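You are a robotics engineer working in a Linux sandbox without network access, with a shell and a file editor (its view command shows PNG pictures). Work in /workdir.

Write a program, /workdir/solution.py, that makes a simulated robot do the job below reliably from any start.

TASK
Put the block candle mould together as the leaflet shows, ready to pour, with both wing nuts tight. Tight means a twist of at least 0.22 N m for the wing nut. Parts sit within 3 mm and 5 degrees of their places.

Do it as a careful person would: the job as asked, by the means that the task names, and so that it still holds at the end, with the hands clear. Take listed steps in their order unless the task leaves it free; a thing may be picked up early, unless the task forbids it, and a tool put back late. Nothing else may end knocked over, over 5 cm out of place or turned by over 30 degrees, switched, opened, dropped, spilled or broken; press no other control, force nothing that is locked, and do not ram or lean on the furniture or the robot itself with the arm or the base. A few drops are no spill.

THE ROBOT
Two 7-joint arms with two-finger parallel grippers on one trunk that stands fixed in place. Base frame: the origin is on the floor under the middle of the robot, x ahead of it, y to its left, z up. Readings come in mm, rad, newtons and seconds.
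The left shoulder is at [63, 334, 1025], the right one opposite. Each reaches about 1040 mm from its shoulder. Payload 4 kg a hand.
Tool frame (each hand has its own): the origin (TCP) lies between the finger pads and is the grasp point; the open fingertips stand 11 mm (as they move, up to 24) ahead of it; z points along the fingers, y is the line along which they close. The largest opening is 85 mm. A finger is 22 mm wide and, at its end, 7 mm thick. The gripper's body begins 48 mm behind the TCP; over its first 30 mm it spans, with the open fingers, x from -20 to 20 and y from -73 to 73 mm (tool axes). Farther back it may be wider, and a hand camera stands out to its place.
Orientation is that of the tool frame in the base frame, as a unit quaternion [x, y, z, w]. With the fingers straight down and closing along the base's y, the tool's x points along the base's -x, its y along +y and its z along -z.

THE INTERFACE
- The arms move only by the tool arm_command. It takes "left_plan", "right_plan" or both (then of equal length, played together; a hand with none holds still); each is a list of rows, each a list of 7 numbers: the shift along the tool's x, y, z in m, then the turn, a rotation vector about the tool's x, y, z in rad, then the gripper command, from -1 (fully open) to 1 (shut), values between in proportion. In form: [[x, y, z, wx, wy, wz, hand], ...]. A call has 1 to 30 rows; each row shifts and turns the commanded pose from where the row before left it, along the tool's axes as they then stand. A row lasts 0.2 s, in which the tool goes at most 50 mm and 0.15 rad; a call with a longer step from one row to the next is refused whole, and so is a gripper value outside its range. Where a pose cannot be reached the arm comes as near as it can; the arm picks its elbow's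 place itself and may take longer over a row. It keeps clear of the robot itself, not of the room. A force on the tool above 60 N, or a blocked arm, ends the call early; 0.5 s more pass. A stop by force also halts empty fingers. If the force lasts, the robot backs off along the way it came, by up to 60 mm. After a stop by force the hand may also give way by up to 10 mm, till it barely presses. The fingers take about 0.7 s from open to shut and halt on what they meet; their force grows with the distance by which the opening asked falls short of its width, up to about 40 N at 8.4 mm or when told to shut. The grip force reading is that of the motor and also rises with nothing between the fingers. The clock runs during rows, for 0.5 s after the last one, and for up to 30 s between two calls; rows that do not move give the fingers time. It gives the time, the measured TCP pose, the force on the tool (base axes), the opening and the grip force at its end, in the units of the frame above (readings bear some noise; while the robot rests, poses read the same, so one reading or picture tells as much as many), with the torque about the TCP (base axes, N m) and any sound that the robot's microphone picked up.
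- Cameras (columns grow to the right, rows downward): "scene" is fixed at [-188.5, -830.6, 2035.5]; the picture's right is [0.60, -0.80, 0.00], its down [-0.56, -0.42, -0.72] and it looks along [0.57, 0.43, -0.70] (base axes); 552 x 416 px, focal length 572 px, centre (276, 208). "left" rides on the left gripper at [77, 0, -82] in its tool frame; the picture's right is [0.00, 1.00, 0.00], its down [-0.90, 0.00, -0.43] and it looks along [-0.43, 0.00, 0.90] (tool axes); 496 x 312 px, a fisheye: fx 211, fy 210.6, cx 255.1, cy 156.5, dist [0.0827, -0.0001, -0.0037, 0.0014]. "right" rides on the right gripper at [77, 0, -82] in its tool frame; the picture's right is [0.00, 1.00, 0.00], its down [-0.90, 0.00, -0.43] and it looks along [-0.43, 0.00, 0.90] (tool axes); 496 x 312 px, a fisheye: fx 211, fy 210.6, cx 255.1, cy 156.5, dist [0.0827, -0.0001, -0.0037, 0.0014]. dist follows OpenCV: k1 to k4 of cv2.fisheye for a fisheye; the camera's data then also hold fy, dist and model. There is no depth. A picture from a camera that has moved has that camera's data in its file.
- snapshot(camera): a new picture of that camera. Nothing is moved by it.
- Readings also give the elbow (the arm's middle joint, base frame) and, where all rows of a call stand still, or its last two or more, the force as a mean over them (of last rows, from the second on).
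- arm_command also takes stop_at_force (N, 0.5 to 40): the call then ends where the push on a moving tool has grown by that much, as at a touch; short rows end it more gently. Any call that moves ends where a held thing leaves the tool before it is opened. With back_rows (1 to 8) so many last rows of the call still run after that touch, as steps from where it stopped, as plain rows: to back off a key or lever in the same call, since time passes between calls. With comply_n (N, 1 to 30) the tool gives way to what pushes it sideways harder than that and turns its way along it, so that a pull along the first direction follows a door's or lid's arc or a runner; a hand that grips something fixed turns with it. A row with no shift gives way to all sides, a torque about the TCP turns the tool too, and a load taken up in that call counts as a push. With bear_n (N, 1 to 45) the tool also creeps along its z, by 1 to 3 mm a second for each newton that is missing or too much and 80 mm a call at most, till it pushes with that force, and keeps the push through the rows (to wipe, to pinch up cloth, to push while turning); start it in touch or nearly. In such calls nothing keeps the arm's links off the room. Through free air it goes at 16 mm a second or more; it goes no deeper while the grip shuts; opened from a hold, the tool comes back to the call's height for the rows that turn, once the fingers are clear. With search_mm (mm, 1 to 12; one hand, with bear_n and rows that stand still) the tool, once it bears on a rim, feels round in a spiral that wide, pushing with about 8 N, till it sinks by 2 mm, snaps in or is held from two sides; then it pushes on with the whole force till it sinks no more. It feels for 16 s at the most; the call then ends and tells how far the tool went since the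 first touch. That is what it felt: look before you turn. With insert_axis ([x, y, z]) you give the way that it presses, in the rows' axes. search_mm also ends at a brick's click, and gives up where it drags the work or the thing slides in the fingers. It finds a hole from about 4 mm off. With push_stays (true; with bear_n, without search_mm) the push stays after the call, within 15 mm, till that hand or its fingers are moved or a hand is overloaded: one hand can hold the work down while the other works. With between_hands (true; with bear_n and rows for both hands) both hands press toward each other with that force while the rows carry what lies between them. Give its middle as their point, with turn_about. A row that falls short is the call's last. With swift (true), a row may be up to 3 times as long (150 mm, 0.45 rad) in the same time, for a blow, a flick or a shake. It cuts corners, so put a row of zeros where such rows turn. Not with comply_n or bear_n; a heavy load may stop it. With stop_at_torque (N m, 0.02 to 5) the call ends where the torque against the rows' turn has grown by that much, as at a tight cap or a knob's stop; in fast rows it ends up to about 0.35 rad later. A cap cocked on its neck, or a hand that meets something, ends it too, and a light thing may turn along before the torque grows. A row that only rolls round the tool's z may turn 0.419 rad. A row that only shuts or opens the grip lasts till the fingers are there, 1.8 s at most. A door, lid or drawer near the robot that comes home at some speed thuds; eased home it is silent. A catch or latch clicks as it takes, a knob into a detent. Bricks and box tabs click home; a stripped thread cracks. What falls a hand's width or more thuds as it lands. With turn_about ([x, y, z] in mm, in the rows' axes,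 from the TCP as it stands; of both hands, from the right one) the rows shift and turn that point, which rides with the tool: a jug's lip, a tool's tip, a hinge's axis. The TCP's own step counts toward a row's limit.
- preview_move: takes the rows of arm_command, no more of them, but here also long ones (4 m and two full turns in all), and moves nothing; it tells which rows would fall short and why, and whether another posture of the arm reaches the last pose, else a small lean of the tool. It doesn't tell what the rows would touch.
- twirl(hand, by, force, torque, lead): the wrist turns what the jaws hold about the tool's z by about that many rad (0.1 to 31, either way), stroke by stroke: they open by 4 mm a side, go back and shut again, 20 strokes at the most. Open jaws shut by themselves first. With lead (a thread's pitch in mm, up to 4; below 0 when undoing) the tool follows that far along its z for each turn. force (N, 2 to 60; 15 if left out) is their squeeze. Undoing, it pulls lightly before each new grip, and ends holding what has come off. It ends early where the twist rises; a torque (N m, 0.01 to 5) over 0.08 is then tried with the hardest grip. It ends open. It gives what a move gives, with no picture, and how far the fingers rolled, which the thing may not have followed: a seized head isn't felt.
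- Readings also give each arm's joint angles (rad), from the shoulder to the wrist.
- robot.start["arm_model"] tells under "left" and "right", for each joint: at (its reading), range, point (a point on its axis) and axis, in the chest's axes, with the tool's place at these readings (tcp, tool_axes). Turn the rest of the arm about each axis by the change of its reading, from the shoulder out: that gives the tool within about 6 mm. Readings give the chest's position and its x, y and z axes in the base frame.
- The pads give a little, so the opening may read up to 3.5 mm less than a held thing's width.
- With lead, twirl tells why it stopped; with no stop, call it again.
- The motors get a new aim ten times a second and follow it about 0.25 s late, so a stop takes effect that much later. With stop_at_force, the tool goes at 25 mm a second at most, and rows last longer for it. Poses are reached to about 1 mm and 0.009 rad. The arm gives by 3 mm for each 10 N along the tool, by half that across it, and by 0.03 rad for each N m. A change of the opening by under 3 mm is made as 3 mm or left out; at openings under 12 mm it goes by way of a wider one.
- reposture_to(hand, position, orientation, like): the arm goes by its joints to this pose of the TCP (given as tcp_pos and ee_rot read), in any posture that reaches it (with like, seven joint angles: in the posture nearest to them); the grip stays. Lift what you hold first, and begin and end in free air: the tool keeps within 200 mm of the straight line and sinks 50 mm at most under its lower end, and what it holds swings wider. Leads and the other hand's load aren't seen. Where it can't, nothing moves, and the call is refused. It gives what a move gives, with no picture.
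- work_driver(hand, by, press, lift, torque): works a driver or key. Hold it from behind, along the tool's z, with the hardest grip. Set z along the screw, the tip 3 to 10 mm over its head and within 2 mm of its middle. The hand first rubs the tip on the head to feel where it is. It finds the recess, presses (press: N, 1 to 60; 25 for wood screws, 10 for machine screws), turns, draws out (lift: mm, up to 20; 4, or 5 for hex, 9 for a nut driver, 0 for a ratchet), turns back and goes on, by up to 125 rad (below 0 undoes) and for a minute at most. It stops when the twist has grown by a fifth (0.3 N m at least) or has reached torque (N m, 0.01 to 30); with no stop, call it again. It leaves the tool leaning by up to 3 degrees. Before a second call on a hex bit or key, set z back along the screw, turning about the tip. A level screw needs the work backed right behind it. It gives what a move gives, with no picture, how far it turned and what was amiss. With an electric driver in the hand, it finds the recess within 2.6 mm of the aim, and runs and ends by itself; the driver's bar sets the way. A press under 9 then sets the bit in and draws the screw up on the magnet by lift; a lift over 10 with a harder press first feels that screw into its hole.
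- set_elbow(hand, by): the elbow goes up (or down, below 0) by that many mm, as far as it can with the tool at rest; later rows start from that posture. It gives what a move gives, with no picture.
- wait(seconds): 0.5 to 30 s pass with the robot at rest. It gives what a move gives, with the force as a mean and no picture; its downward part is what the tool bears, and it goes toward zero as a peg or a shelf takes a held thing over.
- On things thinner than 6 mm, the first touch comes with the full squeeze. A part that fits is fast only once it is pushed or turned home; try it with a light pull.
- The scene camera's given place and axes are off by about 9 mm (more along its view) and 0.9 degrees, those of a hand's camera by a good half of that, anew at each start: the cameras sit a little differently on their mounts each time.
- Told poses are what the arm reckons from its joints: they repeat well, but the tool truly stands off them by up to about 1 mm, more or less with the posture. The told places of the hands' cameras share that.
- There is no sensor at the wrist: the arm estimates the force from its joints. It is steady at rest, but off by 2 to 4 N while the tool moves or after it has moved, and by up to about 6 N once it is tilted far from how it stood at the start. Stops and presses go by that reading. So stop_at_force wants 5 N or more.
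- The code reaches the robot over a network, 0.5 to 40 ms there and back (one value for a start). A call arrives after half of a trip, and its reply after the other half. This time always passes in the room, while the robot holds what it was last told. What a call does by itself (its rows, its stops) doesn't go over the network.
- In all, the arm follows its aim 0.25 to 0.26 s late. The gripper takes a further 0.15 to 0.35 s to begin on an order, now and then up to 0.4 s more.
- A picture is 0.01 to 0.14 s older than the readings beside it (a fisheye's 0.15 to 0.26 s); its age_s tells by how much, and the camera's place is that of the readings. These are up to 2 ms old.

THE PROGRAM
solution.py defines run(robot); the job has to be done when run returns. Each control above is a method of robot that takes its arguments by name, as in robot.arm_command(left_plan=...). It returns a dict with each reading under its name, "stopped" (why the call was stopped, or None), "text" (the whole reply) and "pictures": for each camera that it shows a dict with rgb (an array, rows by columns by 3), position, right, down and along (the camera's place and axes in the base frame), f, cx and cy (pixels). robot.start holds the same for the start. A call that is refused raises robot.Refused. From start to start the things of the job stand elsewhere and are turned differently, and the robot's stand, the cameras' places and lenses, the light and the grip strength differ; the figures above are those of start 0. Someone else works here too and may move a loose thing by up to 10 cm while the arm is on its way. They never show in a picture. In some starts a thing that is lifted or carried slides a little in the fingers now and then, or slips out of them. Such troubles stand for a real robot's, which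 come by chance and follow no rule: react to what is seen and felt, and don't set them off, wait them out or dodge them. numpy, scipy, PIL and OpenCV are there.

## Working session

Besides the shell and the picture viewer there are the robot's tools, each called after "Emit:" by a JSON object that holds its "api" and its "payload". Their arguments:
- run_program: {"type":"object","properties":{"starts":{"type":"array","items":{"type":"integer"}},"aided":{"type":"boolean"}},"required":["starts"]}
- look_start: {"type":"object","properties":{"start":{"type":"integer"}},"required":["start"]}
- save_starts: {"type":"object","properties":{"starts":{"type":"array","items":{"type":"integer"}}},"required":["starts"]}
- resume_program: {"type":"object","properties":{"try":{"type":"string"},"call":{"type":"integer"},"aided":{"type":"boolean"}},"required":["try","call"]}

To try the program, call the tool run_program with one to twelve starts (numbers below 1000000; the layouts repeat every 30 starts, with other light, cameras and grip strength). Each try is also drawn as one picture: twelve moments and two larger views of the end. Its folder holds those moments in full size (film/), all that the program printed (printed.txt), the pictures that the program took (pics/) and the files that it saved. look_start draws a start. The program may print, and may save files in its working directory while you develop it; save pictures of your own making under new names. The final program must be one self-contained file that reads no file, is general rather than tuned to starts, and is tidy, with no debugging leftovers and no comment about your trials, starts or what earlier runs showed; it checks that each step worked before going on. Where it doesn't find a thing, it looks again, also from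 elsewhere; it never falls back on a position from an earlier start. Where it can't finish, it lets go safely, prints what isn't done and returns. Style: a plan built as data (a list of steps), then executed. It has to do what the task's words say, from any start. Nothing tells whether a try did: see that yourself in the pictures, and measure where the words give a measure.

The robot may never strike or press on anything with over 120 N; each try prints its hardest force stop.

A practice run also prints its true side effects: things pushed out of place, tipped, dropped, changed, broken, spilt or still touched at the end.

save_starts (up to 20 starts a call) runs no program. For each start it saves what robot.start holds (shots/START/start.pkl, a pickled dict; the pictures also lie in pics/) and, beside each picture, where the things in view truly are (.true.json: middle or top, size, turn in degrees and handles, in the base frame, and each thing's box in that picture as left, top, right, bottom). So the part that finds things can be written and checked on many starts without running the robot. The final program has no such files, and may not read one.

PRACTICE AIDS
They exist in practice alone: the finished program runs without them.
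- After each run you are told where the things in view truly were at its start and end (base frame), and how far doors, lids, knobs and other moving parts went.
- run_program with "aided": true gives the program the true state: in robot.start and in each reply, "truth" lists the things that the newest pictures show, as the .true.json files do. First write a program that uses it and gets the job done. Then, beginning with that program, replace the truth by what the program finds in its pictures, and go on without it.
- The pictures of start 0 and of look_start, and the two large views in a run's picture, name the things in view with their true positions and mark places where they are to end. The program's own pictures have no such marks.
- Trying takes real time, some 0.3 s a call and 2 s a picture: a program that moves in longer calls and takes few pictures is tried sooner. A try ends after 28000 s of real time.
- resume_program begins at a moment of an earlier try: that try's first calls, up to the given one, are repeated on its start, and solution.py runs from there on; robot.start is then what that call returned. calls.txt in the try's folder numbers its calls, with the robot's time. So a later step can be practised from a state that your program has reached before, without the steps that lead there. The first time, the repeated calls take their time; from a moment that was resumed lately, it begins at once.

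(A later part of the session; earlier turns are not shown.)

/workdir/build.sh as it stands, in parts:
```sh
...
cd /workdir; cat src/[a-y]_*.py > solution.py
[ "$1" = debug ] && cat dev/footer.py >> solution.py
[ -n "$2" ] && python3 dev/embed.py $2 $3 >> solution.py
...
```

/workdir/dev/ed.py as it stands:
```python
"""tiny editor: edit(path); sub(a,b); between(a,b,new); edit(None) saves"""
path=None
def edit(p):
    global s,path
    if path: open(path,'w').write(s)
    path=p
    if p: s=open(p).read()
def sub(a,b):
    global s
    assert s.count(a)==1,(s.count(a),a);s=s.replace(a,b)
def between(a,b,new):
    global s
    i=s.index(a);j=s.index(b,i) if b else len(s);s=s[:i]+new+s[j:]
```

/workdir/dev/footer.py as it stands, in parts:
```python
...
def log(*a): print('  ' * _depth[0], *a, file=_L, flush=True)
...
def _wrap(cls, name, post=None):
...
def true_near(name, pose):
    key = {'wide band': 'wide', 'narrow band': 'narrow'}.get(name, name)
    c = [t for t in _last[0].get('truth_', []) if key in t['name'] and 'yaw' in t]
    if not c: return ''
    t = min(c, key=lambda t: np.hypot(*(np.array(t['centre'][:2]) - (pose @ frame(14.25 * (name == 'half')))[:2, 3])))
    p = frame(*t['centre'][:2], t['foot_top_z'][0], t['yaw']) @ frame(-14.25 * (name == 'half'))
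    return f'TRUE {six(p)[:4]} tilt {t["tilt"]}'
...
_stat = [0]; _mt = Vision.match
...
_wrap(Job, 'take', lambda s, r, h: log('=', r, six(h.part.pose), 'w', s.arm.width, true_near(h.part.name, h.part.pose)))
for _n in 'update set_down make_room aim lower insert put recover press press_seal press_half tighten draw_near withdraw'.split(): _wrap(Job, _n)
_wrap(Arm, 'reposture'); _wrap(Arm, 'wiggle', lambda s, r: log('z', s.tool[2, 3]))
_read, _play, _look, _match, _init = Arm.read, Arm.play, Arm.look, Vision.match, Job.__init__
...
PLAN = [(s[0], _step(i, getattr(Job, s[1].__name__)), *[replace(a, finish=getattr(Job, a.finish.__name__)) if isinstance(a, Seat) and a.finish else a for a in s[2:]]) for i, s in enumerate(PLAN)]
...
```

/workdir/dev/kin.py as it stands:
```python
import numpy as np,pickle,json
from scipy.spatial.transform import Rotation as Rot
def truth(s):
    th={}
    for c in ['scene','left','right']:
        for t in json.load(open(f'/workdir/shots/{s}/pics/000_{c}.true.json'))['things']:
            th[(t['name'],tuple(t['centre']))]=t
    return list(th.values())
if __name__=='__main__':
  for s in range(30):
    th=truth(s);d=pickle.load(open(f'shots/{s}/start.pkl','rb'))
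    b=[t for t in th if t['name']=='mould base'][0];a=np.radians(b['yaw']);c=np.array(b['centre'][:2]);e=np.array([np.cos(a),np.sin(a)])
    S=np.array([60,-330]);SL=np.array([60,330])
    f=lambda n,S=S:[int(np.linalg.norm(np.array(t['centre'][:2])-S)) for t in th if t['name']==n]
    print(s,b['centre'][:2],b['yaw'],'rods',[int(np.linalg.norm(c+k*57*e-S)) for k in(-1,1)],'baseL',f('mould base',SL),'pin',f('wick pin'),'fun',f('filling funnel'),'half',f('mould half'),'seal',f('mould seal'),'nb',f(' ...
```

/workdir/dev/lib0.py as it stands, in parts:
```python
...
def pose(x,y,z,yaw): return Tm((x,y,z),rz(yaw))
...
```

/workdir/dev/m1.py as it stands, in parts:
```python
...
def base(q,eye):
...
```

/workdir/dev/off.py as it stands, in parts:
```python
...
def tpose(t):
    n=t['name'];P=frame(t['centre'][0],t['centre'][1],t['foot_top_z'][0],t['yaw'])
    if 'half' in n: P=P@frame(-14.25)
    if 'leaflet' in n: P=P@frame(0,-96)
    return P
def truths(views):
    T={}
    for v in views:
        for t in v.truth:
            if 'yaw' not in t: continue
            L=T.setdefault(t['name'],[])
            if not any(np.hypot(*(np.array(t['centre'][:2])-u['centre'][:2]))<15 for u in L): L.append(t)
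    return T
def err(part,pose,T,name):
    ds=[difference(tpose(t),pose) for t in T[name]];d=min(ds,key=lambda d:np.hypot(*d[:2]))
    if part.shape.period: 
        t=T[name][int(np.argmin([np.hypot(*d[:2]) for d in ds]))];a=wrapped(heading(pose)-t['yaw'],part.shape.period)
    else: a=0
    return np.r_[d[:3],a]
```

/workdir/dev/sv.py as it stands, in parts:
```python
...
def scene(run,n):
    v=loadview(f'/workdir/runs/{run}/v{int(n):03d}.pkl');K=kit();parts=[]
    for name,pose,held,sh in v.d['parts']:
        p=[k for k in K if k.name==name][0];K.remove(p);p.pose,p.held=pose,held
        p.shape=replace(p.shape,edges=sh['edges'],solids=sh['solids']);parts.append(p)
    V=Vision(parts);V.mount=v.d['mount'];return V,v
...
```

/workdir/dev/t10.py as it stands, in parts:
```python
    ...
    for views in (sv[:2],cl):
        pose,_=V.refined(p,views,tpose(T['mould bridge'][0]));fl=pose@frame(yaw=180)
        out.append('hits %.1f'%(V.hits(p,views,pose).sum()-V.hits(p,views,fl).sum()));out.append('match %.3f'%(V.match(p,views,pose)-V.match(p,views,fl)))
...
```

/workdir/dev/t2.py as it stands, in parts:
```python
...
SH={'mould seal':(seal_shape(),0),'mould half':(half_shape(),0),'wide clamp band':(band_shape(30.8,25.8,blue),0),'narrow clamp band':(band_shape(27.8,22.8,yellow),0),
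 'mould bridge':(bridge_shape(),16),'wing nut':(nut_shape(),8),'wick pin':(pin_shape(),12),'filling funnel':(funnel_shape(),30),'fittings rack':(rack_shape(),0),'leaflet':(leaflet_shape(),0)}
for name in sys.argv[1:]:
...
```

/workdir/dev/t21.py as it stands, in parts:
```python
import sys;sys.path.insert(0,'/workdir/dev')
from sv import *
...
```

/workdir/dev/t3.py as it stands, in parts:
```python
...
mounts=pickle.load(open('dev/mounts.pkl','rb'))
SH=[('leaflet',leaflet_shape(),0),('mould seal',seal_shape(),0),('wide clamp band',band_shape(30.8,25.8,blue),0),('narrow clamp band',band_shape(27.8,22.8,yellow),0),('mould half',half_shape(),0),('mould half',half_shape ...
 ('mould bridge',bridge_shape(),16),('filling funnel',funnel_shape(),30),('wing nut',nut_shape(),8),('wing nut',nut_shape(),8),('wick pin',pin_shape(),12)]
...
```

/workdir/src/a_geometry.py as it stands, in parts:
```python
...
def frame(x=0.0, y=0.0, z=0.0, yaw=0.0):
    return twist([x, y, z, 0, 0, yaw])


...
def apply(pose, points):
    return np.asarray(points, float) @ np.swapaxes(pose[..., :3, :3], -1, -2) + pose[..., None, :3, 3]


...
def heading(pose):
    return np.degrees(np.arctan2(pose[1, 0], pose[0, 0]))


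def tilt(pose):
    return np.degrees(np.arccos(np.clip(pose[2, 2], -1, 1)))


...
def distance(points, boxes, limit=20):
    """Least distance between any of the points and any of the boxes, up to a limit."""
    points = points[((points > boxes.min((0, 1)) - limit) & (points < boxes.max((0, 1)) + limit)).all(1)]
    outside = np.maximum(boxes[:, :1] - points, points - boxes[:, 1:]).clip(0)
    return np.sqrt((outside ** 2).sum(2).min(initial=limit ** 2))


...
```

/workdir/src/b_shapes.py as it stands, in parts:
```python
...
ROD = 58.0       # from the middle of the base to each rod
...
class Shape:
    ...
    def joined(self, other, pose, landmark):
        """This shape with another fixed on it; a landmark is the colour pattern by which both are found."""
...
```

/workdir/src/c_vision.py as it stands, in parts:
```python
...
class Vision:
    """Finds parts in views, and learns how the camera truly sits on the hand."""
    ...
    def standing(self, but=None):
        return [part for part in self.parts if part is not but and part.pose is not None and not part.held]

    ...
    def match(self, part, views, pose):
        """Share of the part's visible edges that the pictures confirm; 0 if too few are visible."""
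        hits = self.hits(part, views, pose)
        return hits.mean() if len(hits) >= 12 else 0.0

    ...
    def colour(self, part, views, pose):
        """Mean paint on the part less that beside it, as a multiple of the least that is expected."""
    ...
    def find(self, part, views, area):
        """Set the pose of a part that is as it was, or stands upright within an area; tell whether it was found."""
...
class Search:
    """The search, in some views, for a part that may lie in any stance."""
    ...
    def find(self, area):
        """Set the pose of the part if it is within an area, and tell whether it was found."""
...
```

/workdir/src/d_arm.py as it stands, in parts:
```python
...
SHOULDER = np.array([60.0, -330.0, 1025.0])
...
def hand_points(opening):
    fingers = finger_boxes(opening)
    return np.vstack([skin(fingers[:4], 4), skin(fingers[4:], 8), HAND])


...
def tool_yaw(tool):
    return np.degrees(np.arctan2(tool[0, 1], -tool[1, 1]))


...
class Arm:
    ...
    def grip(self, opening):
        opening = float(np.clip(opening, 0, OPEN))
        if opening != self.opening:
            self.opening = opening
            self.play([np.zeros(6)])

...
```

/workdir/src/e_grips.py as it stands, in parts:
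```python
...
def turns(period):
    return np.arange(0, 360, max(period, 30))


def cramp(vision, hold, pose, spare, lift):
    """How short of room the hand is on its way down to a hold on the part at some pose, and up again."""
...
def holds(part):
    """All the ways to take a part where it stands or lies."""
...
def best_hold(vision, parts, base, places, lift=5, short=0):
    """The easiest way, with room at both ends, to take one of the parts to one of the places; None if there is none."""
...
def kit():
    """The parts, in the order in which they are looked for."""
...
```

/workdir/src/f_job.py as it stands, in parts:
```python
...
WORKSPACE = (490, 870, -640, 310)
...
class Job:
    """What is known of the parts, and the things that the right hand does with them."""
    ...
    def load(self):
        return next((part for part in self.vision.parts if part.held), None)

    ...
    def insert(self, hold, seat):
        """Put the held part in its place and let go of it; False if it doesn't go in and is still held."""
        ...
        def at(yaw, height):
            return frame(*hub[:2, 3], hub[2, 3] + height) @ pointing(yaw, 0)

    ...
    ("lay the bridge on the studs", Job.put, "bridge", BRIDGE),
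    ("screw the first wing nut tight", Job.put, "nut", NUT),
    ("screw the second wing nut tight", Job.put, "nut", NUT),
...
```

```bash
cd /workdir && PYTHONPATH=dev python3 - <<'E'
from ed import *
import ed
edit('dev/footer.py')
sub("'update set_down make_room aim lower insert put recover press press_seal press_half tighten draw_near withdraw'","'update set_down make_room aim lower insert put seated press press_seal press_half tighten draw_near withdraw'")
sub("_wrap(Arm, 'reposture');","""_lg = Job.let_go
def _letgo(self):
    if self.load(): log('>let_go', self.load().name, self.arm.loaded)
    return _lg(self)
Job.let_go = _letgo
_sf = Search.find
def _sfind(self, area):
    r = _sf(self, area); p = self.part
    log('search', p.name, r, 'm%.2f' % _stat[0], np.round([(area[0] + area[1]) / 2, (area[2] + area[3]) / 2]), *([apply(p.pose, [p.shape.middle])[0], 'tilt %.0f' % tilt(p.pose)] if r else []),
        [(t['centre'], t['tilt']) for t in _last[0].get('truth_', []) if p.name.split()[0] in t['name'] and 'yaw' in t])
    return r
Search.find = _sfind
_wrap(Arm, 'reposture');""")
edit(None)
E
cat > dev/t5.py <<'E'
"""planner on the 30 layouts, from the truth"""
import sys,time;sys.path.insert(0,'/workdir/dev')
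from off import *
from kin import truth
N={'base':'mould base','leaflet':'leaflet','rack':'fittings rack','seal':'mould seal','wide band':'wide clamp band','narrow band':'narrow clamp band','half':'mould half','bridge':'mould bridge','funnel':'filling funnel','nut':'wing nut','pin':'wick pin'}
def layout(s):
    T=list(truth(s));parts=kit()
    for p in parts:
        c=[t for t in T if t['name']==N[p.name]]
        if c: T.remove(c[0]);p.pose=tpose(c[0])
    return parts
if __name__=='__main__':
  for s in range(int(sys.argv[1]),30,int(sys.argv[2])):
    t0=time.time();parts=layout(s)
    V=Vision(parts);base=parts[0];filled=[];out=[]
    for st in PLAN[2:]:
        if len(st)<3:
            d=[np.hypot(*((base.pose@frame(x))[:2,3]-SHOULDER[:2])) for x in (-ROD,ROD)]
            if max(d)>634:
                x=(-ROD,ROD)[int(np.argmax(d))];hs=[h for h in holds(base) if h.grip.at[0]==x and h.turn==0]
                for h in hs: h.cost+=cramp(V,h,base.pose,h.grip.spare,0)
                h=min(hs,key=lambda h:h.cost);out.append(f'DRAG{np.round(d)} {h.cost:.0f}');base.pose=frame(631-max(d))@base.pose
            continue
        n,seat=st[2:]
        c=[p for p in parts if p.name==n and p.pose is not None]
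        if not c: out.append('-');continue
        free=[q for q in seat.places if not any(np.allclose(q,f) for f in filled)]
        pl=[q@frame(yaw=t) for q in free for t in turns(seat.period)]
        h=best_hold(V,c,base.pose,pl,seat.lead-seat.short+5,seat.short+seat.drops)
        if h is None: out.append(n.upper()+'!!');parts.remove(c[0]);filled.append(free[0]);base.shape=base.shape.joined(c[0].shape,free[0],False);continue
        out.append(f'{n[:3]} g{list(h.part.grips).index(h.grip)} l{180-tilt(h.tool):.0f} c{h.cost:.0f}')
        filled.append(min(free,key=lambda o:np.abs(o-h.place).sum()));parts.remove(h.part);base.shape=base.shape.joined(h.part.shape,h.place,False)
    print(s,'|'.join(out),round(time.time()-t0,1),flush=True)
E
(python3 dev/t5.py 0 2 > /tmp/a.txt 2>&1 & python3 dev/t5.py 1 2 > /tmp/b.txt 2>&1; wait); cat /tmp/a.txt /tmp/b.txt | sort -n
```

```text
0 sea g0 l35 c10|hal g0 l35 c5|hal g0 l40 c7|wid g0 l40 c3|nar g0 l40 c1|bri g0 l0 c4|nut g0 l35 c2|nut g0 l35 c3|pin g0 l25 c0|fun g0 l20 c0 1.8
1 sea g0 l40 c7|hal g0 l35 c5|hal g0 l40 c7|wid g0 l40 c3|nar g0 l40 c1|bri g0 l0 c4|nut g0 l35 c3|nut g0 l35 c5|pin g0 l25 c0|fun g0 l20 c0 1.9
2 sea g0 l40 c5|hal g0 l35 c6|hal g0 l40 c7|wid g0 l40 c3|nar g0 l40 c0|DRAG[644. 647.] 14|bri g0 l0 c4|nut g0 l35 c2|nut g0 l35 c6|pin g0 l25 c0|fun g0 l20 c0 2.4
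3 sea g0 l40 c5|hal g0 l35 c5|hal g0 l40 c6|wid g0 l40 c3|nar g0 l40 c0|bri g0 l0 c4|nut g0 l35 c2|nut g0 l35 c4|pin g0 l25 c0|fun g0 l20 c0 1.4
4 sea g0 l40 c5|hal g0 l35 c5|hal g0 l40 c6|wid g0 l40 c3|nar g0 l40 c1|bri g0 l0 c4|nut g0 l35 c2|nut g0 l35 c5|pin g0 l25 c0|fun g0 l20 c0 1.4
5 sea g0 l40 c5|hal g0 l35 c5|hal g0 l40 c6|wid g0 l40 c3|nar g0 l40 c1|bri g0 l0 c4|nut g0 l35 c3|nut g0 l35 c6|pin g0 l25 c0|fun g0 l20 c0 1.7
6 sea g0 l40 c5|hal g0 l35 c5|hal g0 l40 c7|wid g0 l40 c3|nar g0 l40 c2|bri g0 l0 c4|nut g0 l35 c2|nut g0 l35 c5|pin g0 l25 c0|fun g0 l20 c0 1.5
7 sea g0 l40 c5|hal g0 l35 c5|hal g0 l40 c7|wid g0 l40 c3|nar g0 l40 c0|bri g0 l0 c3|nut g0 l35 c2|nut g0 l35 c4|pin g0 l25 c0|fun g0 l20 c0 1.3
8 sea g0 l40 c5|hal g0 l35 c5|hal g0 l40 c6|wid g0 l40 c3|nar g0 l40 c0|bri g0 l0 c4|nut g0 l35 c2|nut g0 l35 c5|pin g0 l25 c0|fun g0 l20 c0 1.7
9 sea g0 l40 c5|hal g0 l35 c5|hal g0 l40 c7|wid g0 l40 c3|nar g0 l40 c1|bri g0 l0 c4|nut g0 l35 c3|nut g0 l35 c6|pin g0 l25 c0|fun g0 l20 c0 1.6
10 sea g0 l40 c5|hal g0 l35 c5|hal g0 l40 c7|wid g0 l40 c3|nar g0 l40 c1|bri g0 l0 c4|nut g0 l35 c3|nut g0 l35 c5|pin g0 l25 c0|fun g0 l20 c0 1.3
11 sea g0 l40 c9|hal g0 l35 c5|hal g0 l40 c6|wid g0 l40 c3|nar g0 l40 c2|bri g0 l0 c4|nut g0 l35 c3|nut g0 l35 c5|pin g0 l25 c0|fun g0 l20 c0 1.5
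12 sea g0 l40 c6|hal g0 l35 c5|hal g0 l40 c7|wid g0 l40 c3|nar g0 l40 c1|bri g0 l0 c4|nut g0 l35 c2|nut g0 l30 c6|pin g0 l25 c0|fun g0 l20 c1 1.4
13 sea g0 l40 c6|hal g0 l35 c5|hal g0 l40 c7|wid g0 l40 c3|nar g0 l40 c2|DRAG[677. 634.] 13|bri g0 l0 c4|nut g0 l35 c2|nut g0 l35 c6|pin g0 l25 c0|fun g0 l20 c0 3.0
14 sea g1 l0 c17|hal g0 l35 c5|hal g0 l40 c7|wid g0 l40 c3|nar g0 l40 c1|bri g0 l0 c4|nut g0 l35 c2|nut g0 l35 c5|pin g0 l25 c0|fun g0 l20 c0 1.3
15 sea g0 l40 c6|hal g0 l35 c5|hal g0 l40 c6|wid g0 l40 c3|nar g0 l40 c1|bri g0 l0 c4|nut g0 l35 c2|nut g0 l35 c6|pin g0 l25 c0|fun g0 l20 c0 1.6
16 sea g0 l40 c6|hal g0 l35 c5|hal g0 l40 c7|wid g0 l40 c3|nar g0 l40 c1|bri g0 l0 c4|nut g0 l35 c2|nut g0 l35 c5|pin g0 l25 c0|fun g0 l20 c0 1.7
17 sea g0 l40 c6|hal g0 l35 c5|hal g0 l40 c7|wid g0 l40 c4|nar g0 l40 c1|bri g0 l0 c4|nut g0 l35 c3|nut g0 l35 c4|pin g0 l25 c0|fun g0 l20 c0 1.4
18 sea g1 l0 c17|hal g0 l35 c5|hal g0 l40 c7|wid g0 l40 c3|nar g0 l40 c1|bri g0 l0 c4|nut g0 l35 c4|nut g0 l35 c5|pin g0 l25 c0|fun g0 l20 c0 1.5
19 sea g0 l40 c5|hal g0 l35 c5|hal g0 l40 c7|wid g0 l40 c3|nar g0 l40 c2|bri g0 l0 c4|nut g0 l35 c3|nut g0 l35 c6|pin g0 l25 c1|fun g0 l20 c1 1.6
20 sea g0 l40 c10|hal g0 l35 c6|hal g0 l40 c7|wid g0 l40 c3|nar g0 l40 c1|bri g0 l0 c4|nut g0 l35 c2|nut g0 l35 c5|pin g0 l25 c0|fun g0 l20 c0 1.6
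21 sea g0 l40 c5|hal g0 l35 c5|hal g0 l40 c7|wid g0 l40 c2|nar g0 l40 c1|bri g0 l0 c4|nut g0 l35 c2|nut g0 l35 c6|pin g0 l25 c0|fun g0 l20 c0 1.3
22 SEAL!!|hal g0 l35 c6|hal g0 l40 c7|wid g0 l40 c3|nar g0 l40 c1|bri g0 l0 c4|nut g0 l35 c2|nut g0 l35 c4|pin g0 l25 c0|fun g0 l20 c0 1.3
23 sea g1 l0 c17|hal g0 l35 c5|hal g0 l40 c7|wid g0 l40 c3|nar g0 l40 c1|bri g0 l0 c4|nut g0 l35 c2|nut g0 l35 c5|pin g0 l25 c0|fun g0 l20 c0 1.8
24 sea g0 l40 c5|hal g0 l35 c5|hal g0 l40 c7|wid g0 l40 c4|nar g0 l40 c1|bri g0 l0 c4|nut g0 l35 c1|nut g0 l35 c5|pin g0 l25 c1|fun g0 l20 c0 1.3
25 sea g0 l40 c5|hal g0 l35 c5|hal g0 l40 c6|wid g0 l40 c3|nar g0 l40 c2|bri g0 l0 c4|nut g0 l35 c3|nut g0 l35 c6|pin g0 l25 c0|fun g0 l20 c0 1.6
26 sea g0 l45 c7|hal g0 l35 c5|hal g0 l40 c7|wid g0 l40 c4|nar g0 l40 c1|bri g0 l0 c4|nut g0 l35 c2|nut g0 l35 c5|pin g0 l25 c0|fun g0 l20 c0 1.6
27 sea g0 l40 c5|hal g0 l35 c5|hal g0 l40 c8|wid g0 l40 c3|nar g0 l40 c1|bri g0 l0 c4|nut g0 l35 c3|nut g0 l35 c4|pin g0 l25 c0|fun g0 l20 c0 1.4
28 sea g0 l45 c9|hal g0 l35 c4|hal g0 l40 c6|wid g0 l40 c3|nar g0 l40 c1|bri g0 l0 c3|nut g0 l35 c2|nut g0 l35 c5|pin g0 l25 c0|fun g0 l20 c0 1.7
29 sea g1 l0 c16|hal g0 l35 c5|hal g0 l40 c7|wid g0 l40 c3|nar g0 l40 c1|BRIDGE!!|nut g0 l35 c2|nut g0 l35 c5|pin g0 l25 c0|fun g0 l20 c0 1.6
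```

```bash
cd /workdir && cat > /tmp/x.py <<'E'
import sys;sys.path.insert(0,'/workdir/dev')
from t5 import *
for s,name in ((29,'bridge'),(22,'seal')):
    parts=layout(s);V=Vision(parts)
    for p in parts: print(p.name,None if p.pose is None else (p.pose[:3,3],round(heading(p.pose))))
    p=[p for p in parts if p.name==name][0]
    hs=list(holds(p));print(len(hs))
    for h in hs[:14]:
        pose=p.pose@frame(yaw=h.turn);tool=pose@h.tool;hand=hand_points(h.grip.width+h.grip.spare)
        print(h.turn,round(tool_yaw(tool)),round(180-tilt(tool)),h.cost,cramp(V,h,pose,h.grip.spare,p.lift),[(q.name,round(distance(apply(np.linalg.inv(q.pose)@tool,hand),q.shape.solids),1)) for q in V.standing() if distance(apply(np.linalg.inv(q.pose)@tool,hand),q.shape.solids)<8])
E
python3 /tmp/x.py
```

```text
base (array([ 634., -221.,  900.]), -107)
leaflet (array([728.,  90., 900.]), -90)
rack (array([ 689., -469.,  900.]), -70)
seal (array([657., -30., 900.]), -109)
wide band (array([565., -31., 900.]), -85)
narrow band (array([542.,  88., 900.]), -76)
half (array([634.47,  77.03, 900.  ]), -100)
half (array([679.47, 144.3 , 900.  ]), 117)
bridge (array([ 623., -493.,  916.]), -70)
funnel (array([ 768., -483.,  930.]), -70)
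pin (array([ 738., -399.,  912.]), -70)
nut (array([ 669., -429.,  908.]), -78)
nut (array([ 699., -513.,  908.]), -62)
3
0 -70 0 1.1967375597587568 2.5579538487363607e-13 [('bridge', np.float64(7.0))]
0 -70 10 2.20303503339667 2.5579538487363607e-13 [('bridge', np.float64(7.0))]
0 -70 20 3.2077999480220942 8.526512829121202e-14 [('bridge', np.float64(7.0))]
base (array([ 627., -212.,  900.]), -104)
leaflet (array([723., 102., 900.]), -90)
rack None
seal (array([ 766., -177.,  900.]), -91)
wide band (array([561., -52., 900.]), -81)
narrow band (array([569., 143., 900.]), -65)
half (array([646.87,  34.39, 900.  ]), -110)
half (array([658.  ,  86.75, 900.  ]), 90)
bridge (array([ 575., -460.,  916.]), -97)
funnel (array([ 709., -516.,  930.]), -97)
pin (array([ 720., -428.,  912.]), -97)
nut (array([ 645., -423.,  908.]), -105)
nut (array([ 634., -512.,  908.]), -89)
13
0 -1 40 0.2994563753505083 inf [('base', np.float64(0.0)), ('leaflet', np.float64(3.5)), ('seal', np.float64(5.8))]
0 -1 35 1.2994168132512602 inf [('base', np.float64(0.0)), ('leaflet', np.float64(0.4)), ('seal', np.float64(5.8))]
0 -1 45 2.299529034683879 inf [('base', np.float64(0.0)), ('leaflet', np.float64(6.7)), ('seal', np.float64(5.8))]
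0 -1 30 3.299477572604942 inf [('base', np.float64(0.0)), ('leaflet', np.float64(0.0)), ('seal', np.float64(5.7))]
0 -1 50 4.29958075581636 inf [('base', np.float64(0.0)), ('seal', np.float64(5.7))]
0 -1 25 5.299380818279907 inf [('base', np.float64(4.0)), ('leaflet', np.float64(0.0)), ('seal', np.float64(5.8))]
0 -1 20 6.298913269222501 inf [('leaflet', np.float64(0.0)), ('seal', np.float64(5.7))]
0 -1 10 7.29788649063211 inf [('leaflet', np.float64(0.0)), ('seal', np.float64(5.8))]
180 89 40 5.718932191984468 1.5000000000001705 [('seal', np.float64(6.0))]
180 89 35 6.718568482759968 1.5000000000001705 [('seal', np.float64(6.0))]
180 89 45 7.719418086799024 1.5 [('seal', np.float64(6.0))]
180 89 30 8.718605560098874 inf [('seal', np.float64(6.0))]
180 89 50 9.719802073676881 1.5000000000001705 [('seal', np.float64(6.0))]
```

```bash
cd /workdir && cat dev/kin.py; grep -h "view" runs/029_*/log.txt | sed 's/.*j \[//; s/\]//' | awk '{for(i=1;i<=7;i++){if(NR==1||$i<mn[i])mn[i]=$i; if(NR==1||$i>mx[i])mx[i]=$i}} END{for(i=1;i<=7;i++)print i,mn[i],mx[i]}'; grep -n "SWING" dev/src_029/*.py; grep -c reposture runs/029_*/log.txt
```

```text
import numpy as np,pickle,json
from scipy.spatial.transform import Rotation as Rot
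def truth(s):
    th={}
    for c in ['scene','left','right']:
        for t in json.load(open(f'/workdir/shots/{s}/pics/000_{c}.true.json'))['things']:
            th[(t['name'],tuple(t['centre']))]=t
    return list(th.values())
if __name__=='__main__':
  for s in range(30):
    th=truth(s);d=pickle.load(open(f'shots/{s}/start.pkl','rb'))
    b=[t for t in th if t['name']=='mould base'][0];a=np.radians(b['yaw']);c=np.array(b['centre'][:2]);e=np.array([np.cos(a),np.sin(a)])
    S=np.array([60,-330]);SL=np.array([60,330])
    f=lambda n,S=S:[int(np.linalg.norm(np.array(t['centre'][:2])-S)) for t in th if t['name']==n]
    print(s,b['centre'][:2],b['yaw'],'rods',[int(np.linalg.norm(c+k*57*e-S)) for k in(-1,1)],'baseL',f('mould base',SL),'pin',f('wick pin'),'fun',f('filling funnel'),'half',f('mould half'),'seal',f('mould seal'),'nb',f('narrow clamp band'),np.round(d['right_joint angles'],1)[[0,2,4,6]],np.round(d['left_joint angles'],1)[[0,2,4,6]])
1 -1.8 1.6
2 -0.8 1.2
3 -1.9 1.4
4 0.3 2.2
5 -0.9 1.5
6 -0.3 2.
7 -2.1 1.8
dev/src_029/d_arm.py:9:SWING = 115.0        # how far the camera's side may be turned from facing away from the shoulder
dev/src_029/d_arm.py:38:    return np.allclose(within_reach(tool), tool) and abs(wrapped(tool_yaw(tool) - bearing(tool))) <= SWING
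runs/029_start13/log.txt:2
runs/029_start2/log.txt:2
runs/029_start22/log.txt:2
runs/029_start23/log.txt:2
runs/029_start27/log.txt:2
runs/029_start28/log.txt:2
runs/029_start29/log.txt:2
runs/029_start5/log.txt:2
runs/029_start8/log.txt:2
runs/029_start9/log.txt:2
```

```bash
cd /workdir && sed -i 's/^SWING = 115.0 /SWING = 125.0 /' src/d_arm.py && cat > dev/t7.py <<'E'
"""survey test on saved overviews"""
import sys,time,re;sys.path.insert(0,'/workdir/dev')
from sv import *
from t5 import N
runs=sorted(r.split('/')[-1] for r in glob.glob('runs/'+sys.argv[1]+'_*'))[int(sys.argv[2])::2]
for run in runs:
    t0=time.time();V0,_=scene(run,11);sv=[scene(run,k)[1] for k in range(1,6)]
    T=truths(sv);K=kit();V=Vision(K);V.mount=V0.mount;K[0].pose=V0.parts[0].pose;out=[]
    for p in K[1:]:
        ok=V.find(p,sv,WORKSPACE)
        if not ok: out.append(p.name.upper()+'!!');continue
        e=err(p,p.pose,T,N[p.name]) if N[p.name] in T else [99]*4
        near=sorted(sv,key=lambda view: np.hypot(*(view.tool @ V.mount - p.pose)[:2, 3]))[:2]
        out.append('%s %.1f/%.0f m%.2f'%(p.name[:4],np.hypot(*e[:2]),e[3] if p.shape.period>1 else 0,V.match(p,near,p.pose))+(' c%.1f'%V.colour(p,near,p.pose) if p.name in('rack','leaflet') else ''))
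    print(run,'|'.join(out),'%.0fs'%(time.time()-t0),flush=True)
E
for r in 029 025; do (python3 dev/t7.py $r 0 > /tmp/a.txt 2>&1 & python3 dev/t7.py $r 1 > /tmp/b.txt 2>&1; wait); cat /tmp/a.txt /tmp/b.txt; done
```

```text
029_start13 leaf 0.9/0 m0.91 c2.0|rack 0.8/-0 m0.96 c4.0|seal 0.7/-0 m0.88|wide 0.3/0 m0.84|narr 0.3/-0 m0.89|half 0.7/0 m0.81|half 0.8/-0 m0.90|brid 1.1/-0 m0.91|funn 1.4/0 m0.76|pin 0.8/0 m0.98|nut 0.3/-1 m0.80|nut 0.3/0 m0.82 9s
029_start22 leaf 0.9/-0 m0.89 c1.9|rack 0.2/0 m0.96 c3.4|seal 0.1/0 m0.72|wide 0.9/-0 m0.76|narr 0.9/-0 m0.64|half 0.6/0 m0.69|half 0.3/-0 m0.66|brid 0.6/0 m0.81|funn 0.6/0 m0.62|pin 0.8/0 m0.87|nut 0.7/0 m0.74|nut 0.5/1 m0.76 9s
029_start27 leaf 0.4/1 m0.88 c2.0|rack 0.9/0 m0.97 c3.8|seal 0.6/-0 m0.86|wide 0.5/0 m0.92|narr 1.1/-0 m0.96|half 0.6/0 m0.86|half 1.2/-0 m0.90|brid 1.4/0 m0.94|funn 1.1/0 m0.86|pin 0.5/0 m0.97|nut 1.5/0 m0.91|nut 1.1/1 m0.82 10s
029_start29 leaf 12.2/-0 m0.61 c1.7|rack 5.7/-0 m0.54 c2.4|seal 8.4/1 m0.48|wide 7.6/-0 m0.63|narr 7.3/-1 m0.60|HALF!!|HALF!!|brid 5.8/-0 m0.51|funn 3.4/0 m0.45|PIN!!|nut 2.7/-0 m0.67|nut 8.9/-0 m0.65 9s
029_start8 leaf 1.3/0 m0.89 c1.8|rack 2.3/0 m0.93 c4.4|seal 1.2/-1 m0.84|wide 1.1/0 m0.93|narr 0.7/-1 m0.85|half 1.3/-0 m0.75|half 1.4/-1 m0.87|brid 2.2/0 m0.89|funn 2.1/0 m0.85|pin 2.1/0 m0.90|nut 2.0/1 m0.84|nut 2.2/1 m0.83 9s
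029_start2 leaf 0.9/1 m0.85 c1.8|rack 0.8/-0 m0.95 c4.2|seal 0.5/1 m0.79|wide 0.5/0 m0.76|narr 0.5/-0 m0.69|half 0.7/-1 m0.74|half 0.3/0 m0.66|brid 0.4/-0 m0.83|funn 1.2/0 m0.69|pin 1.1/0 m0.89|nut 1.8/4 m0.79|nut 1.4/1 m0.76 9s
029_start23 leaf 2.4/0 m0.93 c2.2|rack 0.8/0 m0.96 c3.1|seal 0.5/-0 m0.73|wide 1.7/-0 m0.81|narr 1.1/0 m0.64|half 0.5/-0 m0.75|half 0.7/2 m0.65|brid 0.9/0 m0.82|funn 2.0/0 m0.64|pin 0.6/0 m0.88|nut 1.1/0 m0.75|nut 0.6/-1 m0.74 9s
029_start28 leaf 1.1/-0 m0.90 c1.9|rack 0.7/0 m0.96 c4.1|seal 1.5/0 m0.82|wide 0.6/0 m0.93|narr 0.7/-0 m0.93|half 0.7/-0 m0.83|half 0.5/-1 m0.82|brid 0.7/0 m0.89|funn 0.7/0 m0.87|pin 0.5/0 m0.98|nut 0.8/-1 m0.82|nut 0.3/2 m0.90 9s
029_start5 leaf 1.2/-0 m0.90 c2.2|rack 1.9/0 m0.90 c3.3|seal 0.8/-0 m0.89|wide 0.5/-0 m0.86|narr 1.2/-0 m0.92|half 0.7/0 m0.80|half 0.8/-1 m0.72|brid 2.3/0 m0.93|FUNNEL!!|PIN!!|nut 2.2/0 m0.82|nut 2.3/-0 m0.81 9s
029_start9 leaf 0.4/0 m0.85 c2.0|rack 1.4/0 m0.97 c2.9|seal 2.3/-0 m0.77|wide 1.6/-0 m0.87|narr 0.9/0 m0.79|half 1.8/-1 m0.81|half 1.5/-2 m0.84|brid 0.4/0 m0.90|funn 1.7/0 m0.77|pin 1.6/0 m0.93|nut 0.9/-1 m0.79|nut 0.9/-1 m0.77 9s
025_start1 leaf 3.3/0 m0.89 c1.7|rack 1.7/0 m0.96 c3.8|seal 1.7/-1 m0.81|wide 1.3/0 m0.83|narr 1.5/-0 m0.91|half 2.0/-0 m0.80|half 1.6/-0 m0.85|brid 1.5/-0 m0.84|funn 1.8/0 m0.78|pin 1.4/0 m0.93|nut 1.0/3 m0.81|nut 1.8/-1 m0.77 10s
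025_start14 leaf 0.8/-0 m0.90 c2.0|rack 0.6/-0 m0.96 c3.5|seal 0.9/0 m0.75|wide 1.0/1 m0.95|narr 0.4/0 m0.88|half 0.3/-0 m0.85|half 0.1/-0 m0.81|brid 0.6/-0 m0.92|funn 0.7/0 m0.86|pin 0.5/0 m0.93|nut 0.9/1 m0.84|nut 0.6/-1 m0.87 9s
025_start2 leaf 0.6/1 m0.85 c1.8|rack 0.7/-0 m0.93 c4.2|seal 0.6/-0 m0.73|wide 0.7/0 m0.82|narr 1.0/-0 m0.71|half 0.6/-0 m0.70|half 0.2/1 m0.63|brid 0.4/-0 m0.82|funn 1.8/0 m0.73|pin 0.9/0 m0.93|nut 1.6/3 m0.75|nut 4.0/-1 m0.72 10s
025_start5 leaf 1.4/-0 m0.92 c2.1|rack 1.8/0 m0.91 c3.3|seal 0.8/-0 m0.94|wide 0.5/-1 m0.89|narr 1.4/-0 m0.87|half 0.8/1 m0.81|half 0.8/-1 m0.75|brid 2.1/0 m0.92|FUNNEL!!|PIN!!|nut 2.0/0 m0.84|nut 2.3/0 m0.77 9s
025_start8 leaf 1.5/0 m0.88 c1.7|rack 2.1/0 m0.94 c4.3|seal 1.4/-0 m0.83|wide 1.3/0 m0.91|narr 1.0/-0 m0.87|half 1.5/-0 m0.81|half 1.7/-1 m0.87|brid 1.7/0 m0.89|funn 1.7/0 m0.88|pin 2.1/0 m0.95|nut 1.9/-1 m0.86|nut 1.9/1 m0.83 10s
025_start10 leaf 0.9/-0 m0.79 c1.9|rack 31.5/0 m0.51 c1.0|seal 1.0/-1 m0.78|wide 0.6/0 m0.96|narr 1.1/0 m0.94|half 1.1/0 m0.87|half 1.2/0 m0.83|brid 0.6/1 m0.95|funn 0.7/0 m0.77|pin 0.8/0 m0.78|nut 0.6/1 m0.89|nut 0.6/1 m0.86 9s
025_start18 leaf 0.8/0 m0.85 c1.8|rack 0.9/0 m0.97 c3.0|seal 0.7/0 m0.78|wide 0.6/-0 m0.95|narr 0.1/0 m0.96|half 0.9/-0 m0.85|half 1.1/1 m0.78|brid 0.4/0 m0.93|funn 1.5/0 m0.87|pin 1.8/0 m0.93|nut 0.8/0 m0.87|nut 0.8/0 m0.86 9s
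025_start3 leaf 0.9/-0 m0.90 c2.2|rack 0.4/-0 m0.96 c3.5|seal 1.3/0 m0.82|wide 0.5/0 m0.83|narr 1.1/0 m0.89|half 0.3/0 m0.86|half 0.4/-0 m0.84|brid 0.6/-0 m0.88|funn 1.2/0 m0.89|pin 0.1/0 m0.95|nut 0.3/0 m0.83|nut 0.2/0 m0.81 9s
025_start6 leaf 1.6/-0 m0.86 c2.1|rack 0.2/-0 m0.95 c3.8|seal 1.4/-0 m0.74|wide 1.2/-0 m0.91|narr 1.5/-0 m0.78|half 2.1/1 m0.73|half 1.3/-1 m0.69|brid 0.8/-0 m0.89|funn 0.5/0 m0.78|pin 0.7/0 m0.97|nut 1.0/2 m0.72|nut 0.5/0 m0.80 10s
025_start9 leaf 0.3/0 m0.86 c2.0|rack 1.0/0 m0.97 c2.9|seal 1.6/-1 m0.77|wide 1.1/-0 m0.83|narr 0.7/-0 m0.81|half 1.4/-1 m0.83|half 1.2/-2 m0.83|brid 0.5/0 m0.88|funn 0.8/0 m0.76|pin 1.2/0 m0.92|nut 0.7/0 m0.76|nut 0.3/-0 m0.76 10s
```

```bash
cd /workdir && sed -n '/=== step 1/,/=== step 2/p' runs/029_start29/log.txt | cut -c1-170 | head -50; sed -n '/=== step 1/,/=== step 2/p' runs/029_start5/log.txt | cut -c1-170 | tail -24; python3 - <<'E'
import sys;sys.path.insert(0,'/workdir/dev')
from sv import *
for run in ('025_start10','029_start5'):
  for k in range(1,6):
    v=scene(run,k)[1];print(k,[(t['name'],t['centre'],t['yaw']) for t in v.truth if ('rack' in t['name'] or 'funnel' in t['name']) and 'yaw' in t])
E
python3 dev/sv.py 025_start10 1 2 029_start5 1 2 -n 2
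```

```text
 === step 1 call 4 t17.2
 >survey [call 4 t17.2]
   view 1 call 7 [ 524.5 -510.5 1144.6] j [-0.5  0.2 -0.   1.5 -0.2  1.1  0.6]
   view 2 call 10 [ 525.7 -349.6 1145.4] j [-0.2  0.1 -0.2  1.6 -0.   1.1  0.1]
   view 3 call 13 [ 524.9 -189.9 1145. ] j [ 0.1  0.1 -0.4  1.5  0.2  1.1 -0.5]
   view 4 call 16 [ 524.9  -29.4 1144.5] j [ 0.5  0.4 -0.4  1.2  0.5  1.3 -0.9]
   view 5 call 19 [ 524.2  128.9 1144.8] j [ 0.8  0.7 -0.4  0.7  0.6  1.6 -1. ]
   >locate base  [call 19 t31.4]
     view 6 call 22 [ 525.2 -508.4 1144.5] j [-0.5  0.2  0.   1.5 -0.2  1.1  0.6]
     view 7 call 25 [ 525.3 -351.6 1146.2] j [-0.2  0.1 -0.1  1.6 -0.   1.1  0.1]
     view 8 call 28 [ 526.  -189.9 1145.1] j [ 0.1  0.1 -0.4  1.5  0.3  1.1 -0.5]
     view 9 call 31 [ 524.6  -30.  1144.6] j [ 0.4  0.4 -0.4  1.2  0.5  1.3 -0.9]
     view 10 call 34 [ 524.5  130.2 1145.1] j [ 0.8  0.7 -0.4  0.7  0.6  1.6 -1. ]
     view 11 call 37 [ 597.1  196.3 1115.7] j [ 0.9  0.9 -0.3  0.3  0.7  1.5 -0.9]
     view 12 call 40 [ 600.    71.1 1113.5] j [ 0.7  0.6 -0.3  1.   0.7  1.2 -1.1]
     view 13 call 43 [ 599.6  -60.2 1114.8] j [ 0.4  0.4 -0.3  1.4  0.6  1.  -0.9]
     view 14 call 46 [ 600.1 -189.6 1114.5] j [ 0.1  0.2 -0.4  1.6  0.4  0.8 -0.6]
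     view 15 call 49 [ 600.7 -320.1 1115.1] j [-0.3  0.2 -0.3  1.7  0.1  0.7 -0.1]
     view 16 call 52 [ 599.9 -450.2 1114.6] j [-0.6  0.2 -0.3  1.6 -0.2  0.8  0.4]
     view 17 call 55 [ 599.1 -580.3 1115.3] j [-0.8  0.3 -0.3  1.4 -0.3  0.9  0.7]
     at [ 643.17 -227.56  900.   -107.04    0.  ] TRUE [ 634. -221.  900. -107.] tilt 0
   view 18 call 58 [ 640.8 -239.1 1079.5] j [-0.2  0.7 -0.5  0.9  0.1  1.5  1. ]
   view 19 call 61 [ 618.9 -244.7 1084.7] j [-0.6  0.3 -0.6  1.7 -0.3  0.7  0.8]
   view 20 call 64 [ 643.3 -225.9 1118.8] j [ 0.2  0.4 -0.   1.3  0.1  1.1 -0.3]
   view 21 call 67 [ 618.7 -211.5 1085.1] j [ 0.9  0.4  0.6  1.5  0.4  1.  -1.2]
   view 22 call 70 [ 639.3 -217.4 1081.6] j [ 0.5  0.7  0.5  0.8 -0.1  1.6 -1.4]
   >locate leaflet  [call 70 t91.2]
     at [728.11  90.26 900.   -89.71   0.  ] TRUE [824.  90. 900. -90.] tilt 0
   >locate seal  [call 70 t91.2]
     at [ 658.07  -28.18  900.   -107.73    0.  ] TRUE [ 657.  -30.  900. -109.] tilt 0
   >locate wide band  [call 70 t91.2]
     at [566.15 -30.13 900.   -84.57   0.  ] TRUE [565. -31. 900. -85.] tilt 0
   >locate narrow band  [call 70 t91.2]
     at [543.    89.6  900.   -76.02   0.  ] TRUE [542.  88. 900. -76.] tilt 0
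   >locate half  [call 70 t91.2]
     at [ 635.29   78.03  900.   -100.53    0.  ] TRUE [ 634.47   77.03  900.   -100.  ] tilt 0
   >locate half  [call 70 t91.2]
     at [679.14 145.84 900.   116.82   0.  ] TRUE [679.47 144.3  900.   117.  ] tilt 0
   >locate bridge  [call 70 t91.2]
     at [ 624.86 -493.12  916.    -70.19    0.  ] TRUE [ 623. -493.  916.  -70.] tilt 0
   >locate funnel  [call 70 t91.2]
     at [ 772.88 -485.44  930.    -89.99    0.  ] TRUE [ 768. -483.  930.  -70.] tilt 0
   >locate pin  [call 70 t91.2]
     at [ 740.14 -399.4   912.    -90.      0.  ] TRUE [ 738. -399.  912.  -70.] tilt 1
   >locate nut  [call 70 t91.2]
     at [ 701.36 -513.53  908.    -61.04    0.  ] TRUE [ 699. -513.  908.  -62.] tilt 0
   >locate nut  [call 70 t91.2]
     at [ 670.54 -428.62  908.    -77.29    0.  ] TRUE [ 669. -429.  908.  -78.] tilt 0
   mount [ -5.16   5.61 -12.8   -0.04  -0.04  -0.31]
 === step 2 call 70 t91.2
       at [ 661.72 -177.92  912.      7.      0.  ] TRUE [ 570. -248.  898.  -84.] tilt 98
     = True
   >update pin [call 974 t1442.0]
     view 139 call 976 [ 622.2 -179.1 1146. ] j [-0.1  0.4 -0.7  1.2  0.5  1.3 -0.6]
     >locate pin  [call 976 t1443.0]
       view 140 call 979 [ 621.5 -177.4 1145.2] j [-0.1  0.4 -0.7  1.2  0.5  1.2 -0.6]
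       view 141 call 982 [ 571.2 -108.3 1144.6] j [ 0.1  0.4 -0.7  1.3  0.5  1.3 -0.8]
       view 142 call 985 [ 571.5 -247.5 1144.6] j [-0.3  0.3 -0.7  1.4  0.3  1.1 -0.4]
       view 143 call 988 [ 525.4 -509.7 1145.2] j [-1.   0.2 -0.6  1.5 -0.   1.1  0.4]
       view 144 call 991 [ 524.1 -350.5 1145.7] j [-0.7  0.1 -0.7  1.6  0.1  1.1  0. ]
       view 145 call 994 [ 525.4 -189.9 1145.2] j [-0.3  0.2 -0.9  1.5  0.4  1.2 -0.6]
       view 146 call 997 [ 525.8  -31.5 1146. ] j [ 0.2  0.4 -0.8  1.2  0.7  1.4 -1. ]
       view 147 call 1000 [ 525.6  130.2 1145.1] j [ 0.7  0.7 -0.7  0.6  0.8  1.6 -1.1]
       view 148 call 1003 [ 598.   196.8 1115.4] j [ 0.9  1.  -0.5  0.3  1.   1.6 -1. ]
       view 149 call 1006 [ 599.5   71.9 1113.2] j [ 0.5  0.6 -0.7  1.   0.9  1.3 -1.2]
       view 150 call 1009 [ 600.   -60.  1114.4] j [ 0.2  0.4 -0.7  1.4  0.8  1.1 -1.1]
       view 151 call 1012 [ 600.6 -190.3 1114.9] j [-0.3  0.3 -0.8  1.6  0.6  0.9 -0.8]
       view 152 call 1015 [ 600.2 -320.2 1115.6] j [-0.7  0.2 -0.9  1.6  0.4  0.8 -0.3]
       view 153 call 1018 [ 599.2 -449.7 1114.7] j [-1.1  0.3 -1.   1.6  0.2  0.8  0.1]
       view 154 call 1021 [ 600.1 -580.  1114.6] j [-1.2  0.5 -1.   1.4  0.2  0.9  0.3]
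       !! Trouble the pin can't be found
     !! Trouble the pin can't be found
   !! Trouble the pin can't be found
 >withdraw [call 1021 t1486.9]
1 [('filling funnel', [730.0, -447.0, 963.0], -92.0), ('fittings rack', [661.0, -405.0, 922.0], -92.0)]
2 [('filling funnel', [730.0, -447.0, 963.0], -92.0), ('fittings rack', [661.0, -405.0, 922.0], -92.0)]
3 [('filling funnel', [730.0, -447.0, 963.0], -92.0), ('fittings rack', [661.0, -405.0, 922.0], -92.0)]
4 [('filling funnel', [730.0, -447.0, 963.0], -92.0)]
5 [('filling funnel', [730.0, -447.0, 963.0], -92.0)]
1 [('filling funnel', [787.0, -497.0, 963.0], -92.0), ('fittings rack', [719.0, -455.0, 922.0], -92.0)]
2 [('filling funnel', [787.0, -497.0, 963.0], -92.0), ('fittings rack', [719.0, -455.0, 922.0], -92.0)]
3 [('filling funnel', [787.0, -497.0, 963.0], -92.0), ('fittings rack', [719.0, -455.0, 922.0], -92.0)]
4 [('filling funnel', [787.0, -497.0, 963.0], -92.0)]
5 [('filling funnel', [787.0, -497.0, 963.0], -92.0)]
```

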